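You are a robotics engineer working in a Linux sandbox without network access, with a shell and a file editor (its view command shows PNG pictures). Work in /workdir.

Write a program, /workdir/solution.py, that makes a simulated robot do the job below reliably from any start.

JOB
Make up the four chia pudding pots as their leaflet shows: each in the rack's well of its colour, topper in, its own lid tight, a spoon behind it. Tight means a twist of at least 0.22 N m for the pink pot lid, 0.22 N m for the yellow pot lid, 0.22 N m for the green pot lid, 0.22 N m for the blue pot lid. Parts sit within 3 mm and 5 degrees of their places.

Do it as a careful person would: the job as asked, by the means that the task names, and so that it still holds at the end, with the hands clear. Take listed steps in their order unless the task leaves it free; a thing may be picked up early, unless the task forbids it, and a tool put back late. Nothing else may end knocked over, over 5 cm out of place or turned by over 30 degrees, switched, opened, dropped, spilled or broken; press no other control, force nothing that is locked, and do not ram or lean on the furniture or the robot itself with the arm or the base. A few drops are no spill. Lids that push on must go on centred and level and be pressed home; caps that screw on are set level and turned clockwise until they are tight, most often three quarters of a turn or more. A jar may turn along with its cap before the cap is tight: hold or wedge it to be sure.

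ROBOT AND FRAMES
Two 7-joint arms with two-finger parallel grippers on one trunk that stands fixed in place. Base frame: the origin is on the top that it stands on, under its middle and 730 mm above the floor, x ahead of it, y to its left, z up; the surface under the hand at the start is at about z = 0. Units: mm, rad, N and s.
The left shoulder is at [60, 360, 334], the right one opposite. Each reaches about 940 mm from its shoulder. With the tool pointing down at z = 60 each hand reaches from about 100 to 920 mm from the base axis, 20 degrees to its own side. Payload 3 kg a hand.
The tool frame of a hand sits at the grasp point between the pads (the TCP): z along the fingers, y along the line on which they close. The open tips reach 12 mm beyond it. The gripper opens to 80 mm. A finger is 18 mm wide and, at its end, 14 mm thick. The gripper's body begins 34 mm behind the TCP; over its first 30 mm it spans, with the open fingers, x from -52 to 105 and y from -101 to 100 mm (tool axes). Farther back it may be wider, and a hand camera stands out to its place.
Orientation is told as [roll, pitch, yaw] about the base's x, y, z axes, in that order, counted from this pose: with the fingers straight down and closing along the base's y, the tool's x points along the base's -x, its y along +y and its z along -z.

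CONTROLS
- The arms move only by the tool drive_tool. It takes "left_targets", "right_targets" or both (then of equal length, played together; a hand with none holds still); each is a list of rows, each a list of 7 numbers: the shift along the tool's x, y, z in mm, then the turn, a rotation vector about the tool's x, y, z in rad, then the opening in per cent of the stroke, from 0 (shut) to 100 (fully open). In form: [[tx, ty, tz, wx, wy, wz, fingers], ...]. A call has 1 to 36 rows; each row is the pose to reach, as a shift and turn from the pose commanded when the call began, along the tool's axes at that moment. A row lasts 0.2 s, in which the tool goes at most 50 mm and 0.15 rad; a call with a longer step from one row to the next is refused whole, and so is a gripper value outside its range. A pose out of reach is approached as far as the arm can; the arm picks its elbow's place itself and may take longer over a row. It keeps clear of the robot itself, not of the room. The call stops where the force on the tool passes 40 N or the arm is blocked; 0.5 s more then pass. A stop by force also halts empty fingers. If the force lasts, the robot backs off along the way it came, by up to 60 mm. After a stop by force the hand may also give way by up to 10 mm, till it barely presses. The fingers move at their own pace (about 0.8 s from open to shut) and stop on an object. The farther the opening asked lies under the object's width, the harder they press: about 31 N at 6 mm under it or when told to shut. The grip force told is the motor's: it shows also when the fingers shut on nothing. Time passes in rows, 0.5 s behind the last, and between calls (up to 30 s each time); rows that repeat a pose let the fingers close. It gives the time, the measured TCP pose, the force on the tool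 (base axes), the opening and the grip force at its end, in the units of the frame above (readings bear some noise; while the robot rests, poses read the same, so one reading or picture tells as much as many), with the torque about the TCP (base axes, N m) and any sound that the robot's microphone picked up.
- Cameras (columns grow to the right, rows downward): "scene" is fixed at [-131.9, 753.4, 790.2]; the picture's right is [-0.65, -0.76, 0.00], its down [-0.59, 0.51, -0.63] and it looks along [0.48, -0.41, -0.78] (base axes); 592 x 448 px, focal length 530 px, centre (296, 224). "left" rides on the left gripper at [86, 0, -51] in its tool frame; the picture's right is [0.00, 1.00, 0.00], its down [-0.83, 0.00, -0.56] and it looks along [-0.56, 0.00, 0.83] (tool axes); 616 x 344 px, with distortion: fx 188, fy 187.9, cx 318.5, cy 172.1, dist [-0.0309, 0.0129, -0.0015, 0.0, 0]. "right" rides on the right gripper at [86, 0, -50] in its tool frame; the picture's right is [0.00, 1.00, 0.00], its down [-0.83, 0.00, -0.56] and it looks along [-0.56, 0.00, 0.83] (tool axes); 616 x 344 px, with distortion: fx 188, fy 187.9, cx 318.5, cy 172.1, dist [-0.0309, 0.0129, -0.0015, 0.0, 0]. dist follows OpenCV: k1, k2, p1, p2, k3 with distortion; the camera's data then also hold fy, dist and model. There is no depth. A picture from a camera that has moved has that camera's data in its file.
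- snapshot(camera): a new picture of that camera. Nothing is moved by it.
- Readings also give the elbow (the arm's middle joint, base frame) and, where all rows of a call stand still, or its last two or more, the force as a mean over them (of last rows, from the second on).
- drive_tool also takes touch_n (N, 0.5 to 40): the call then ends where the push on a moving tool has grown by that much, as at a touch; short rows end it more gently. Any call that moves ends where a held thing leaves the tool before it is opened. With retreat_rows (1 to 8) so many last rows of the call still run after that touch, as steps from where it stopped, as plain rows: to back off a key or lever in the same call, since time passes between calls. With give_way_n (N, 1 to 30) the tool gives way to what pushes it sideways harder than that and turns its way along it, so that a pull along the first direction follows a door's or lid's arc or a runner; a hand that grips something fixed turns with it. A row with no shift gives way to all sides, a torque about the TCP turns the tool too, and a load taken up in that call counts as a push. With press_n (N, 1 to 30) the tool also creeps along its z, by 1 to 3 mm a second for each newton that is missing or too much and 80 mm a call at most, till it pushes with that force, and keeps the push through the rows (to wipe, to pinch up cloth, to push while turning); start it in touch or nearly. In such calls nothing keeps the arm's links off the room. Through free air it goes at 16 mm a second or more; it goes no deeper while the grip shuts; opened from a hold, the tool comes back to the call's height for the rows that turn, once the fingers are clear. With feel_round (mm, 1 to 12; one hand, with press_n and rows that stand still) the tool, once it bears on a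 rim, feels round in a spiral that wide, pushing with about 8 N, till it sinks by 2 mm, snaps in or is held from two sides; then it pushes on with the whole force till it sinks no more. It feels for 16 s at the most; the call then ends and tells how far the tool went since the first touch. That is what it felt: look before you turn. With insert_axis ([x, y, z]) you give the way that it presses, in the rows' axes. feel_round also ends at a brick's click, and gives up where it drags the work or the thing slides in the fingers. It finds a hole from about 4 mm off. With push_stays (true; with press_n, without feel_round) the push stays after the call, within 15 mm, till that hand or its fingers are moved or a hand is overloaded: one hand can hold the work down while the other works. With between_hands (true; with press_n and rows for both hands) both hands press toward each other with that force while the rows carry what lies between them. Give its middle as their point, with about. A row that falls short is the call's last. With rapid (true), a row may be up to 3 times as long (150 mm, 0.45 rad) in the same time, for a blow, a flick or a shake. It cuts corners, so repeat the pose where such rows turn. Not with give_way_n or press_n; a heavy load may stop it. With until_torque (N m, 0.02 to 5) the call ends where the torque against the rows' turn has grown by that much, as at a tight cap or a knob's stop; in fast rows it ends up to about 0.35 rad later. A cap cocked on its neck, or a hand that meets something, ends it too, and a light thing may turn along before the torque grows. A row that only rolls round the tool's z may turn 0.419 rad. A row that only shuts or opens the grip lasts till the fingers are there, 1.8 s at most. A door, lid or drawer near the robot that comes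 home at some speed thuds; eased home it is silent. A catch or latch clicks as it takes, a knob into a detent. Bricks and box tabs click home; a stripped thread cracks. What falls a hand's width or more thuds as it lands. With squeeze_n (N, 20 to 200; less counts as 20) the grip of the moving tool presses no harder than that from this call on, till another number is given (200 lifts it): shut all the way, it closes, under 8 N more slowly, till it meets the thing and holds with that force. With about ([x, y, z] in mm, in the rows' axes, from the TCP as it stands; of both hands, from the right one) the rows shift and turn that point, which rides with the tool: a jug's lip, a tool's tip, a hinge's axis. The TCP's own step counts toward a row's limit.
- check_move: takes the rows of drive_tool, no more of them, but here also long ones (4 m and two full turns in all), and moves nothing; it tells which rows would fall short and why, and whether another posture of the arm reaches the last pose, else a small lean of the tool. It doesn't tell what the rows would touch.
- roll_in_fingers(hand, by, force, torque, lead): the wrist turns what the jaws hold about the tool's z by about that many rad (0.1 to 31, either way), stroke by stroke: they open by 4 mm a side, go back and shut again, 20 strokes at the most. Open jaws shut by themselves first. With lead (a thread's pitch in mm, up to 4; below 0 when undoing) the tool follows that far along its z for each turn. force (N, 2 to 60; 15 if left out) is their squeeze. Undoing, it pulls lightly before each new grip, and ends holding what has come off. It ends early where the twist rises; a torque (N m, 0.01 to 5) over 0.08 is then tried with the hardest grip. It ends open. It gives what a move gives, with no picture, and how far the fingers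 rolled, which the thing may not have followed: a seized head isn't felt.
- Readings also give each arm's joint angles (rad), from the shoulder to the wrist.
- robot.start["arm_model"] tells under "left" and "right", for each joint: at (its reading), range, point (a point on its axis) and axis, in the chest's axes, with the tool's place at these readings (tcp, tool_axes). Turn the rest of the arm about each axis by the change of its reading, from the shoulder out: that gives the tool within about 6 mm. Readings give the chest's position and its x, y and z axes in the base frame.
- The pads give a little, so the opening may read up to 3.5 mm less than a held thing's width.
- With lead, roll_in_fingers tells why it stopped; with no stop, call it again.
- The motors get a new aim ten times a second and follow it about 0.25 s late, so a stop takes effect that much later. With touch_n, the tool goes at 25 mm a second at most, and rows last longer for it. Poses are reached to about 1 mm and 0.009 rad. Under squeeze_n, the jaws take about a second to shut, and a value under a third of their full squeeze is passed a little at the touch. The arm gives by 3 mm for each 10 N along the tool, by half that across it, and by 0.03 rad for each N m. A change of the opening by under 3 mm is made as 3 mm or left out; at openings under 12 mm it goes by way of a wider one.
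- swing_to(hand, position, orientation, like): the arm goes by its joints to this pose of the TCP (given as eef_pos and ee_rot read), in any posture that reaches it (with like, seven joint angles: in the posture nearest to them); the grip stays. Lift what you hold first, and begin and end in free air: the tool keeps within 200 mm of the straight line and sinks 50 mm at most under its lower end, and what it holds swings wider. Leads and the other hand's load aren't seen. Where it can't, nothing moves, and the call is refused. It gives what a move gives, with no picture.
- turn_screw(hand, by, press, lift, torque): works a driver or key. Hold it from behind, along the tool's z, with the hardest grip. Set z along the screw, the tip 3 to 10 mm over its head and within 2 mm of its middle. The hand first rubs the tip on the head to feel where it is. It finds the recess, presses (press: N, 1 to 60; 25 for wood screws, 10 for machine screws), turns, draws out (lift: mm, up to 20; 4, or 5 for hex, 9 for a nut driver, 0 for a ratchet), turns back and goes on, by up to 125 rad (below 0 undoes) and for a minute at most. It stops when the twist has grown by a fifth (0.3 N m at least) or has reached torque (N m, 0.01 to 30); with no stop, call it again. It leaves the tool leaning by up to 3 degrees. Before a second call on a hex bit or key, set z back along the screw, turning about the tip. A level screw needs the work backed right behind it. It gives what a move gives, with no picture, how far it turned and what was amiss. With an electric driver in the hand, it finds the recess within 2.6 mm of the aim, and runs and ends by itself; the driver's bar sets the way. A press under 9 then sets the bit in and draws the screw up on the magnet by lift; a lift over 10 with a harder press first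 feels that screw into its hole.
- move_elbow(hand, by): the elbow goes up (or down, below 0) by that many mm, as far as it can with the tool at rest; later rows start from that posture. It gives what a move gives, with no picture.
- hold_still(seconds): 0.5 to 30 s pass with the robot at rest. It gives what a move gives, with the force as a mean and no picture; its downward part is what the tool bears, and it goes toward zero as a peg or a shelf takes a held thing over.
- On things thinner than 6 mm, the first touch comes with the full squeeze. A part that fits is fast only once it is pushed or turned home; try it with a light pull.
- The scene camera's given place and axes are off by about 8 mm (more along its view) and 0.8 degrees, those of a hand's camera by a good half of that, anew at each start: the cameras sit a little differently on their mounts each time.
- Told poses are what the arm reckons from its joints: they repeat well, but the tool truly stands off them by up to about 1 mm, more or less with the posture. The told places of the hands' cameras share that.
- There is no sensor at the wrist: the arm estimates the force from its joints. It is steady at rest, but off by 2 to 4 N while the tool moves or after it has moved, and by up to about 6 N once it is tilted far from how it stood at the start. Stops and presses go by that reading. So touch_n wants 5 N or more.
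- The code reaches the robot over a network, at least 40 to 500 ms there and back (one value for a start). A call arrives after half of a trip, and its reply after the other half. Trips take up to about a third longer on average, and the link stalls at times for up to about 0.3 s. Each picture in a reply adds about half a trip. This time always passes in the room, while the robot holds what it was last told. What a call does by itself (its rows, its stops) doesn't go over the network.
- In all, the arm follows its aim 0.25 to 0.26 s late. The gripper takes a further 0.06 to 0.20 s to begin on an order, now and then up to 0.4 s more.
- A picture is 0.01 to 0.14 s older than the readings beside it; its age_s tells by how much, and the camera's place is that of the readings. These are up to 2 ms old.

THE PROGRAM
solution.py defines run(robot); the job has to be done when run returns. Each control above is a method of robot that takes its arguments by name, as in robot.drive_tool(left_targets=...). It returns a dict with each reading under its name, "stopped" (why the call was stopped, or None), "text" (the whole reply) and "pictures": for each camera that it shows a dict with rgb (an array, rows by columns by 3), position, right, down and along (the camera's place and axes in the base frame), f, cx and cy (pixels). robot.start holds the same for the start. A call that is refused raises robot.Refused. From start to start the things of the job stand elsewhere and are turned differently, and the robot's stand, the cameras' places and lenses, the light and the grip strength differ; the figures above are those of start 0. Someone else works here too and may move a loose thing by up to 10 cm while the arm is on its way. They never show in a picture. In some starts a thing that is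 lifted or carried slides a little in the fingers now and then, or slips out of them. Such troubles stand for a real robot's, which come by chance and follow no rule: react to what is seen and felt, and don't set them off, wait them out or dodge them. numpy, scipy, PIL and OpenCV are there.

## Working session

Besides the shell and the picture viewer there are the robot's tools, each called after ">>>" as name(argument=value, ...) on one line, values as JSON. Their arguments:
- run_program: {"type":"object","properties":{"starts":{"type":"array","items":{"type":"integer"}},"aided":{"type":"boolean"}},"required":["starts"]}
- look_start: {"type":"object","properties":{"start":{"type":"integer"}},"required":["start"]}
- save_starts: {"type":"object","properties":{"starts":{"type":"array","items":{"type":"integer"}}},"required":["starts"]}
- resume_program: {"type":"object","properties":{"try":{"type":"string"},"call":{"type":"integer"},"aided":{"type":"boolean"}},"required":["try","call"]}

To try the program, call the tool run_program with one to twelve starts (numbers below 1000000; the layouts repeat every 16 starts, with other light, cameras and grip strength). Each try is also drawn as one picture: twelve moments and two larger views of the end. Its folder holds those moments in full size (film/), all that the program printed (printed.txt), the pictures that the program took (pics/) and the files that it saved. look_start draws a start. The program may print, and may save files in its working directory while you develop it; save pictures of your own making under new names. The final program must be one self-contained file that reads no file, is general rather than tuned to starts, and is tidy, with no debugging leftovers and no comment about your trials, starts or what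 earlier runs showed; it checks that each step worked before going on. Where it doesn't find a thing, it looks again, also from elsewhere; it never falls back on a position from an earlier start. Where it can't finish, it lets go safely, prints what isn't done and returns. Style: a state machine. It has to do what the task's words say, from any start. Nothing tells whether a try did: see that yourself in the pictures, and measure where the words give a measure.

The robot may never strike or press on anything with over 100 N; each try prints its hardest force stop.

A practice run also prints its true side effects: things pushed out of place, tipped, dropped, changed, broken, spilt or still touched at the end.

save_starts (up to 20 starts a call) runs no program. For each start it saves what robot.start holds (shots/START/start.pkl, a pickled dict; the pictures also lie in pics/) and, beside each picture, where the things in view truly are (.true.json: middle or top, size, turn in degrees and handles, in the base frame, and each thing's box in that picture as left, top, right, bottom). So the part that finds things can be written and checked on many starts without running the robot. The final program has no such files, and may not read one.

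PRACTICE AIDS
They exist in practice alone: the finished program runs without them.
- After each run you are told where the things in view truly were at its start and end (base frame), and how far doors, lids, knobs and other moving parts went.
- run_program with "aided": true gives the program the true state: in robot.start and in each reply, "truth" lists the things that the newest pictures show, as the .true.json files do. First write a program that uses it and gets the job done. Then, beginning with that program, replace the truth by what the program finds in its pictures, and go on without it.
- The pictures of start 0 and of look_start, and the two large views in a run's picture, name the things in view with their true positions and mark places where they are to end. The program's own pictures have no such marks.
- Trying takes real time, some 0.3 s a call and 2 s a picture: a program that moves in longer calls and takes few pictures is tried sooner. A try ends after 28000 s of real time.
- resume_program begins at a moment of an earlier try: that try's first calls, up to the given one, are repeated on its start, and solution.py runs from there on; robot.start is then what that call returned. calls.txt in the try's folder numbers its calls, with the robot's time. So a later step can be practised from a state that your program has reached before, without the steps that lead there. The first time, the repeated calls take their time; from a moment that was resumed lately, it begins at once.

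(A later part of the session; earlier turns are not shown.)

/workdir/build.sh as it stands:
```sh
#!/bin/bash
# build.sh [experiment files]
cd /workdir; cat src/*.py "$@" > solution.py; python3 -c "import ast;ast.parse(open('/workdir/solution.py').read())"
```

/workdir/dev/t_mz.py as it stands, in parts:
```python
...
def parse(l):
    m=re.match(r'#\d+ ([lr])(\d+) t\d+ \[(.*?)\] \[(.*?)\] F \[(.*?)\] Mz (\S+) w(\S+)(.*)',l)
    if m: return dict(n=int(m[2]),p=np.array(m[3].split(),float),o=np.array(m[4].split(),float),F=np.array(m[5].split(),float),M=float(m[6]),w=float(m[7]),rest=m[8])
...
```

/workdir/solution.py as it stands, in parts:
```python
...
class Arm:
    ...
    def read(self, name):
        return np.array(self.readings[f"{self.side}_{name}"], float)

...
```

View /workdir/runs/099_start1164/film.png

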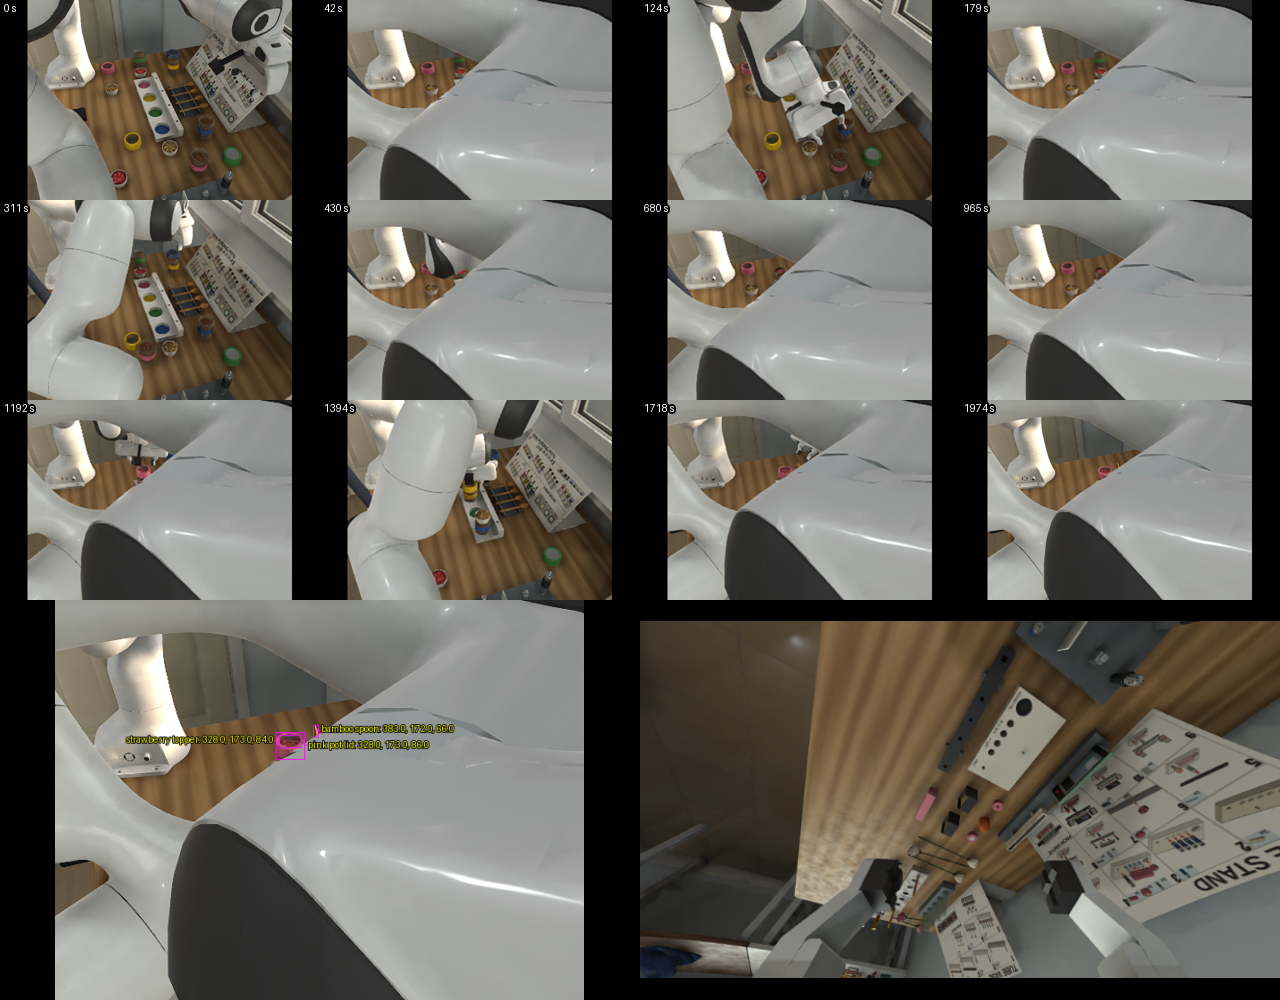

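```bash
cd /workdir; cat src/e_room.py
```

```text
# ---------------------------------------------------------------------------------------------
# The room, and poses of the hand in it
# ---------------------------------------------------------------------------------------------

VOXEL, VOXEL_ORIGIN, VOXEL_COUNTS = 10.0, vec(-100, -700, 5), (95, 160, 40)
CLUTTER_TOP, OVERHANGS_FROM = 310.0, 650.0
YAWS = np.radians(np.arange(0, 360, 10))
LEANS = np.radians([0, 8, 16, 24, 32, 40, 48, 55])
HEIGHTS = (130, 160, 190, 220, 250, 295, 340)
LANES = (None, 400, 330, 480)
LIFT, HOVER, ABOVE = 30.0, 65.0, 45.0
FULL_POT_TOP, AMPLE, EASY, TOO_AWKWARD = 100.0, 14.0, 25.0, 150.0
STEADY_LEAN = rad(50)  # beyond this a round part tends to swing in the fingers
SPOON_LEAN, SPOON_GRIP = rad(36), 59.0
TURNING_LEANS, STRAY_LEANS = LEANS[:5], sorted([*LEANS, *np.radians([-12, -24, -35])], key=abs)
MOST_LEAN, SHALLOW, PALM, TABLE_GAP = rad(70), 8.0, -33.0, 1.0


def box_points(*spans):
    """Points on the faces of a box, given by its spans along x, y and z."""
    ticks = [np.linspace(low, high, math.ceil((high - low) / 13) + 1) for low, high in spans]
    grid = np.stack(np.meshgrid(*ticks, indexing="ij"), -1)
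    on_face = np.ones(grid.shape[:3], bool)
    on_face[1:-1, 1:-1, 1:-1] = False
    return grid[on_face]


HAND_BODY = np.vstack([box_points((-20, 20), (-101, 101), (-108, -35)), box_points((-26, 26), (-60, 60), (-108, -64)),
                       box_points((-52, -30), (-17, 17), (-82, -46)), box_points((20, 75), (-12, 12), (-100, -72)),
                       box_points((75, 113), (-15, 15), (-83, -50)),
                       *(46 * spokes(16) + z * UP for z in range(-240, -114, 25))])
FINGER = np.array([(x, y, z) for x in (-10, 0, 10) for joint in FINGER_PARTS for y, z in joint + ((22, -14),)])


@lru_cache
def hand_points(opening):
    finger = FINGER + (0, opening / 2, 0)
    return np.vstack([HAND_BODY, finger, finger * (1, -1, 1)])


def tip_drop(lean):
    """How far the lowest corner of a fingertip lies under the TCP."""
    return 12 * math.cos(lean) + 9 * abs(math.sin(lean))


@dataclass
class Seat:
    """Where a part is to rest, how high over that it is brought, what it is put onto, and which way it is to lie."""
    place: np.ndarray
    rise: float = LIFT
    near: tuple = ()
    tilt: float = 0.0
    yaw: float = None


class Room:
    """What stands on the table: the robot's own bases, the things of the job, and other clutter."""

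    def __init__(self, arms):
        self.rack, self.comb, self.parts, self.barred = Rack(), Comb(), [], []
        self.kit = [*(Lid(f"{colour} lid", colour) for colour in COLOURS),
                    *(Pot(f"{colour} pot", colour) for colour in COLOURS),
                    *(Topper(f"{TOPPING[colour]} topper", TOPPING[colour]) for colour in COLOURS)]
        self.bases = [Block(np.zeros(3), 1000, 60)]
        for arm in arms:
            self.bases += [Block(at_height(arm.shoulder, 0), top, radius) for top, radius in ((155, 86), (400, 60))]
        self.clutter = VOXEL_ORIGIN[2] + VOXEL * np.indices(VOXEL_COUNTS)[2] - CLUTTER_TOP

    def blocks(self, ignore=()):
        shapes = (shape for shape in (self.rack, self.comb, *self.parts) if shape not in ignore)
        return self.bases + [block for shape in shapes for block in shape.blocks()]

    def seat_for(self, part, colour):
        near = self.rack.filling(type(part), colour)
        return Seat(self.rack.point(self.rack.seat(part, colour)), part.entry - part.seat + ABOVE, near)

    def later(self, part=None):
        """The room with four full pots in the rack, and without the parts that go in before a given one."""
        room = copy.copy(self)
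        room.bases = self.bases + [Block(self.rack.point(self.rack.well(c)), FULL_POT_TOP, LID_RADIUS) for c in COLOURS]
        gone = {Pot: Pot, Topper: (Pot, Topper), Lid: Part}.get(type(part), ())
        room.parts = [other for other in self.parts if not isinstance(other, gone)]
        return room

    def bare_spots(self, arms):
        """Places on the table, between things that stand on it and so not beyond its edge, the roomiest first."""
        known = np.array([thing.place[:2] for thing in (self.rack, self.comb, *self.parts, *self.bases)])
        xs, ys = (np.arange(low, high, 30) for low, high in zip(known.min(0), known.max(0)))
        spots = np.array(list(product(xs, ys, [1])))
        spots = spots[Delaunay(known).find_simplex(spots[:, :2]) >= 0]
        room = [block.distance(spots) for block in self.blocks()] + [self.from_clutter(spots)]
        room += [np.linalg.norm((spots - arm.shoulder)[:, :2], axis=1) - 200 for arm in arms]
        room = np.min(room, axis=0)
        chosen = []
        for k in np.argsort(-room):
            if room[k] > LID_RADIUS + 15 and all(norm(spots[k] - other) > 50 for other in chosen):
                chosen.append(at_height(spots[k], 0))
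        return chosen[:16]

    def carve(self, pictures):
        """Take as clutter the room that no picture sees through to the bare table.

        Over a bare spot all is taken to be free, except by the wall, from which things may jut out.
        """
        voxels = VOXEL_ORIGIN + VOXEL * np.moveaxis(np.indices(VOXEL_COUNTS), 0, -1)
        low = voxels[:, :, :int(CLUTTER_TOP / VOXEL)]
        free = np.zeros(low.shape[:3], bool)
        for picture in pictures:
            for part in self.parts:
                picture.hide(part.point(part.body()))
            table = cv2.erode(picture.shade("brown") * picture.clear, np.ones((3, 3)))
            free |= look_up(table, picture.project(low)) > 0.5
        taken = np.zeros(VOXEL_COUNTS, bool)
        taken[:, :, :low.shape[2]] = np.logical_and.accumulate(~free, axis=2) | (~free & (low[..., 0] > OVERHANGS_FROM))
        taken[:, :, low.shape[2]:] = voxels[:, :, low.shape[2]:, 0] > OVERHANGS_FROM
        for block in self.blocks():
            taken[block.distance(voxels[:, :, 0]) < 25] = False
        outside, inside = ndimage.distance_transform_edt(~taken), ndimage.distance_transform_edt(taken)
        self.clutter = VOXEL * np.where(taken, 0.5 - inside, outside - 0.5)

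    def from_clutter(self, points):
        cells = np.moveaxis((points - VOXEL_ORIGIN) / VOXEL, -1, 0)
        return ndimage.map_coordinates(self.clutter, cells, order=1, mode="nearest")

    def clearance(self, points, ignore=()):
        """The least distance from some points to what is known to stand about, if it is under the ample one."""
        points = points.reshape(-1, 3)
        points = points[np.argsort(points[:, 2])]
        least, lows, highs = min(AMPLE, points[0, 2] + 8), np.minimum.accumulate(points), np.maximum.accumulate(points)
        for block in self.blocks(ignore):
            count = np.searchsorted(points[:, 2], block.top + AMPLE)
            reach = block.radius + math.hypot(*block.half) + AMPLE
            if count and all(lows[count - 1, k] - reach < block.place[k] < highs[count - 1, k] + reach for k in (0, 1)):
                least = min(least, block.distance(points[:count]).min())
        return least

    def bears(self, points, part):
        """Whether a part with these points on its surface rests on the table or on a known thing, and in none."""
        others, lowest = self.blocks([part]), points[:, 2].min()
        rests = lowest < 8 or any(block.distance(points).min() < 6 for block in others)
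        return rests and lowest > -6 and all(block.distance(points.mean(0)) > 0 for block in others)

    def cost(self, arm, places, axes, opening, ignore=(), least_margin=2):
        """How awkward it is for a hand to pass through some places in one orientation."""
        margin = math.inf
        for place in places:
            margin = min(margin, arm.margin(place, axes))
            if margin < least_margin:
                return math.inf
        cloud = np.array(places)[:, None] + hand_points(opening) @ axes.T
        free = self.clearance(cloud, ignore)
        if free < 1.5 or cloud[..., 2].min() < TABLE_GAP:
            return math.inf
        crowding = np.maximum(18 - self.from_clutter(cloud), 0)
        return (0.2 * max(0.0, 30 - margin) + 0.25 * (AMPLE - free) ** 2
                + 0.5 * crowding.max() + 2 * math.sqrt(crowding.sum() / 12) + 0.3 * arm.intrusion(places[0], axes))

    def route(self, arm, start, point, yaw, lean, load, lane):
        """The least height at which a hand and its load pass all in their way (or infinity), and the poses.

        Where the route begins or ends close to clutter, it only has to draw away from it.
        """
        body = hand_points(arm.opening)[::2]
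        if load is not None:
            body = np.vstack([body, load.points()])
        things = [block for block in self.blocks([load and load.part]) if block.top < HEIGHTS[-1]]
        ends = np.array([place + body @ axes.T for place, axes in (start, (point, attitude(yaw, lean)))])
        room_at_ends = self.from_clutter(ends) - 2

        def passes(place, axes):
            cloud = place + body @ axes.T
            wanted = (room_at_ends + 0.2 * np.linalg.norm((cloud - ends)[..., :2], axis=-1)).min(0)
            return ((self.from_clutter(cloud) > np.minimum(wanted, 12)).all()
                    and all(block.distance(cloud).min() > 20 for block in things))

        for height in HEIGHTS:
            up, across, down = arm.arc(start, point, yaw, lean, height, lane)
            if all(passes(*pose) for pose in across):
                return height, up + across + down
        return math.inf, up + across + down

    def way_to(self, arm, point, yaw, lean, load=None, before=(), after=()):
        """A route that the arm can follow between some poses before and after it, or None. Loads go low."""
        routes = [self.route(arm, before[-1] if before else arm.pose, point, yaw, lean, load, lane) for lane in LANES]
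        routes.sort(key=lambda route: route[0] if load else route[0] == math.inf)
        return next((way for _, way in routes if arm.can_follow(before, way, after)), None)


@dataclass
class Load:
    """A part in a hand: its pose in the tool's axes, and its tilt toward the hand's yaw when it is put down."""
    part: Part
    place: np.ndarray
    axes: np.ndarray
    tilt: float

    @property
    def lean(self):
        """The hand's lean at which the part can be put down."""
        return wrap(math.atan2(self.axes[0, 2], -self.axes[2, 2]) + self.tilt)

    def points(self):
        return self.place + self.part.body() @ self.axes.T

    def tool_pose(self, spot, yaw):
        axes = attitude(yaw, self.lean)
        return self.part.resting(spot, self.tilt, yaw)[0] - axes @ self.place, axes

    def can_be_let_go(self):
        """Whether it keeps off the palm, and points away to be handed over or meets the table before the hand."""
        point, axes = self.tool_pose(0 * UP, 0)
        lowest = point[2] + (hand_points(FULL_OPENING) @ axes[2]).min()
        suits = self.axes[2, 2] > 0.9 if self.part.upside_down else abs(self.lean) < MOST_LEAN and lowest > TABLE_GAP
        return suits and self.points()[:, 2].min() > PALM


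@dataclass
class Grip:
    """A way to take a part. One that does not stand is taken at a hold on its axis, or a little over it."""
    cost: float
    arm: Arm
    part: Part
    yaw: float
    lean: float
    hold: float = None
    raised: float = 0.0
    tilt: float = 0.0

    @property
    def axes(self):
        return attitude(self.yaw, self.lean)

    @property
    def opening(self):
        return min(self.part.width + 19, FULL_OPENING)

    def places(self):
        """The TCP's places on the way in: where it hovers, over the part, and round it."""
        point = self.part.point((self.hold or self.part.tips + tip_drop(self.lean)) * UP) + self.raised * UP
        return [point + LIFT * UP - HOVER * self.axes[:, 2], point + LIFT * UP, point]

    def load(self, pose=None):
        """The part as it lies in the hand, which is in the planned pose unless another is given."""
        tool_place, tool_axes = pose or (self.places()[-1], self.axes)
        place, axes = self.part.place, self.part.axes
        if self.part.astray:
            axes = rot_z(self.yaw) @ rot_y(math.atan2(axes[:, 2] @ heading(self.yaw), axes[2, 2]))
            place = self.part.point(self.hold * UP) - self.hold * axes[:, 2]
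        return Load(self.part, tool_axes.T @ (place - tool_place), tool_axes.T @ axes, self.tilt)

    def lookout(self):
        """Where the hand waits to look: a leaning camera sees a standing pot's band only from the side."""
        aside = 90 if isinstance(self.part, Pot) and not self.hold and self.lean > 0 else 0
        return self.places()[0] + aside * self.axes[:, 1]

    def likeness(self, point, axes):
        """From 0 to 1, how nearly the hand takes up the room that it does in another pose."""
        apart = 1 - np.abs((self.axes * axes).sum(0)[1:])
        return math.exp(-6 * apart.sum() - (norm(self.places()[-1] - point) / 40) ** 2)


def seat_yaws(room, arm, load, seat):
    """The costs of the yaws at which a load can be lowered to a seat, least first."""
    options = []
    for yaw in YAWS if seat.yaw is None else [seat.yaw + math.pi * (load.tilt < 0)]:
        point, axes = load.tool_pose(seat.place, yaw)
        places = [point + up * UP for up in (0, 20, seat.rise)]
        cost = room.cost(arm, places, axes, load.part.width + 12, [load.part, *seat.near])
        options.append((cost + abs(arm.swivel(point, yaw)), yaw))
    return sorted(option for option in options if option[0] < math.inf)


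def leans_for(part):
    return [SPOON_LEAN] if isinstance(part, Spoon) else STRAY_LEANS if part.astray else LEANS


def ways_to_hold(arm, part, lean, tilt):
    """The grips at one lean that suit a part and let the hand put it down at a tilt."""
    if isinstance(part, Spoon):
        return [Grip(0, arm, part, yaw_of(part.axes, 2), lean, SPOON_GRIP, 1.2)]
    if not part.astray:
        return [Grip(0, arm, part, yaw, lean) for yaw in YAWS]
    grips, slant = [], tilt_of(part.axes)
    holds = [part.height - hold if part.upside_down else hold for hold in part.holds]
    raises = [0.0, SHALLOW] if math.sin(slant) > 0.7 else [0.0]
    for turn, hold, raised, last_tilt in product(YAWS, holds, raises, {tilt, -tilt}):
        skew = abs(math.sin(slant) * math.sin(turn))
        if skew < 0.2:
            cost = 60 * skew + 3 * raised + 6 * holds.index(hold)
            grips.append(Grip(cost, arm, part, yaw_of(part.axes, 2) + turn, lean, hold, raised, last_tilt))
    return [grip for grip in grips if grip.load().can_be_let_go()]


def takes_for(room, arm, part, lean, tilt=0.0):
    """The grips at one lean by which a hand can take a part, best first."""
    grips, ignore = ways_to_hold(arm, part, lean, tilt), [part, room.comb] if isinstance(part, Spoon) else [part]
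    for grip in grips:
        grip.cost += 20 * abs(lean) + 10 * (lean > STEADY_LEAN) + abs(arm.swivel(part.place, grip.yaw))
        grip.cost += room.cost(arm, [grip.lookout(), *grip.places()], grip.axes, grip.opening, ignore)
        grip.cost += 40 * sum(grip.likeness(*pose) for pose in room.barred)
    most = TOO_AWKWARD if part.astray else math.inf
    return sorted((grip for grip in grips if grip.cost < most), key=lambda grip: grip.cost)


def grips_for(room, arms, part, seat):
    """The grips by which a part can be taken and then put on a seat, if there is one, best first."""
    grips = []
    for lean, arm in product(leans_for(part), arms):
        if len(grips) > 3 and 20 * abs(lean) > grips[3].cost:
            break
        seats, takes = [(0, None)], takes_for(room, arm, part, lean, seat.tilt if seat else 0.0)
        for grip in takes[:5] if part.astray else takes[:12:3]:
            if seat and (part.astray or grip is takes[0]):
                seats = seat_yaws(room, arm, grip.load(), seat)
            grips += [replace(grip, cost=grip.cost + cost) for cost, _ in seats[:1]]
        grips.sort(key=lambda grip: grip.cost)
    return grips


def effort(room, arms, part, tilt=0.0):
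    """The cost of the best grip for a part, counting all easy grips alike."""
    least = math.inf
    for lean, arm in product(leans_for(part), arms):
        if least > EASY:
            least = min([least] + [grip.cost for grip in takes_for(room, arm, part, lean, tilt)])
    return max(least, EASY)


def hemmed_in(room, arms, part):
    """Whether a part will be awkward to take when its turn comes, and more so than it is now."""
    then = effort(room.later(part), arms, part)
    return then > EASY and then > effort(room, arms, part) + 4


def spots_for(room, arms, part):
    """Seats on the bare table from which a part will be easy to take when its turn comes."""
    later, moved = room.later(part), copy.copy(part)
    for spot in room.later().bare_spots(arms):
        moved.rest_on(Seat(spot))
        if effort(later, arms, moved) <= EASY:
            yield Seat(spot)


def carrying_costs(room, arms, part, seats):
    """For some seats of one tilt, the least costs at which a part is brought there."""
    takes = [grip for lean, arm in product(leans_for(part), arms)
             for grip in takes_for(room, arm, part, lean, seats[0].tilt)[:4]] if seats else []
    for seat in seats:
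        least = math.inf
        for grip in sorted(takes, key=lambda grip: grip.cost):
            if grip.cost < least - 5:
                least = min([least] + [grip.cost + cost for cost, _ in seat_yaws(room, grip.arm, grip.load(), seat)])
        if least < math.inf:
            yield least, seat


def ways_to_stand(room, arms, stray):
    """Seats with their costs: where a part that lies on its side is stood up, or is laid to be stood up next."""
    rest, moved = copy.copy(room), copy.copy(stray)
    rest.parts = [part for part in room.parts if part is not stray]
    stands = list(islice(spots_for(rest, arms, stray), 8))
    ways = [(cost + 15 * (tilt > 0), seat) for tilt in (0.0, stray.settles)
            for cost, seat in carrying_costs(room, arms, stray, [replace(seat, tilt=tilt) for seat in stands])]
    if all(cost > 3 * EASY for cost, _ in ways):
        beds = [Seat(spot, tilt=math.pi / 2, yaw=yaw) for spot, yaw in product(rest.bare_spots(arms), YAWS[::3])]
        for cost, bed in carrying_costs(room, arms, stray, beds):
            moved.rest_on(bed)
            change = norm(moved.middle - stray.middle) + 80 * norm(moved.axes[:, 2] - stray.axes[:, 2])
            if change > 40 and rest.clearance(moved.point(moved.body())) > 5:
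                ways.append((cost + effort(rest, arms, moved, moved.settles) + 40, bed))
    return [way for way in ways if way[0] < math.inf]


def remedies(room, arms, stray):
    """Moves, as (cost, part, seat), that help a part to stand again. Without a seat it goes to the other hand."""
    ways = [(effort(room, arms, stray), None)] if stray.upside_down else ways_to_stand(room, arms, stray)
    moves = [(cost, stray, seat) for cost, seat in ways]
    for part in room.parts:
        gap = stray.blocks()[0].distance(part.place + UP) - part.radius
        if gap < 25 and not (part.astray or isinstance(part, Spoon) or part in room.rack.inside()):
            seats = list(islice(spots_for(room, arms, part), 3))
            moves += [(cost + gap + 120, part, seat) for cost, seat in carrying_costs(room, arms, part, seats)]
    return sorted(moves, key=lambda move: move[0])


@dataclass
class Sweep:
    """The yaws, from first to last, through which a hand can turn about a point's vertical."""
    cost: float
    arm: Arm
    lean: float
    first: float
    last: float

    @property
    def span(self):
        return abs(self.first - self.last)

    def point(self, tips):
        return tips + tip_drop(self.lean) * UP

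    def poses(self, tips):
        return [(self.point(tips), attitude(yaw, self.lean)) for yaw in np.linspace(self.first, self.last, 9)]


def sweeps_for(room, arms, tips, opening, ignore, leans):
    """The free clockwise sweeps of fingers whose tips are at a place, and parts of those."""
    sweeps = []
    for lean, arm in ((lean, arm) for lean in leans for arm in arms):
        yaws = arm.bearing(tips) + arm.outward * np.arange(*ROLL_RANGE, rad(5))
        places = [tips + (tip_drop(lean) + up) * UP for up in (0, 20, ABOVE)]
        costs = np.array([room.cost(arm, places, attitude(yaw, lean), opening, ignore, 6) for yaw in yaws])
        for run in ndimage.find_objects(ndimage.label(costs < 45)[0]):
            low, high = yaws[run].min(), yaws[run].max()
            sweeps += [Sweep(costs[run].mean(), arm, lean, high - (high - low) * early, low + (high - low) * late)
                       for early, late in ((0, 0), (0.15, 0.15), (0.5, 0), (0, 0.5), (0.35, 0.35))]
    return [sweep for sweep in sweeps if sweep.span > rad(25)]
```

```bash
cd /workdir; ./build.sh; cp -r src src_v104; awk 'length>120' solution.py | wc -l; python3 -c "import ast;ast.parse(open('solution.py').read())"; python3 -m pyflakes solution.py 2>&1 | head; md5sum solution.py
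```

```text
0
python3.13: No module named pyflakes
26626e93116bb2c7f7cab0502cd31040  solution.py
```

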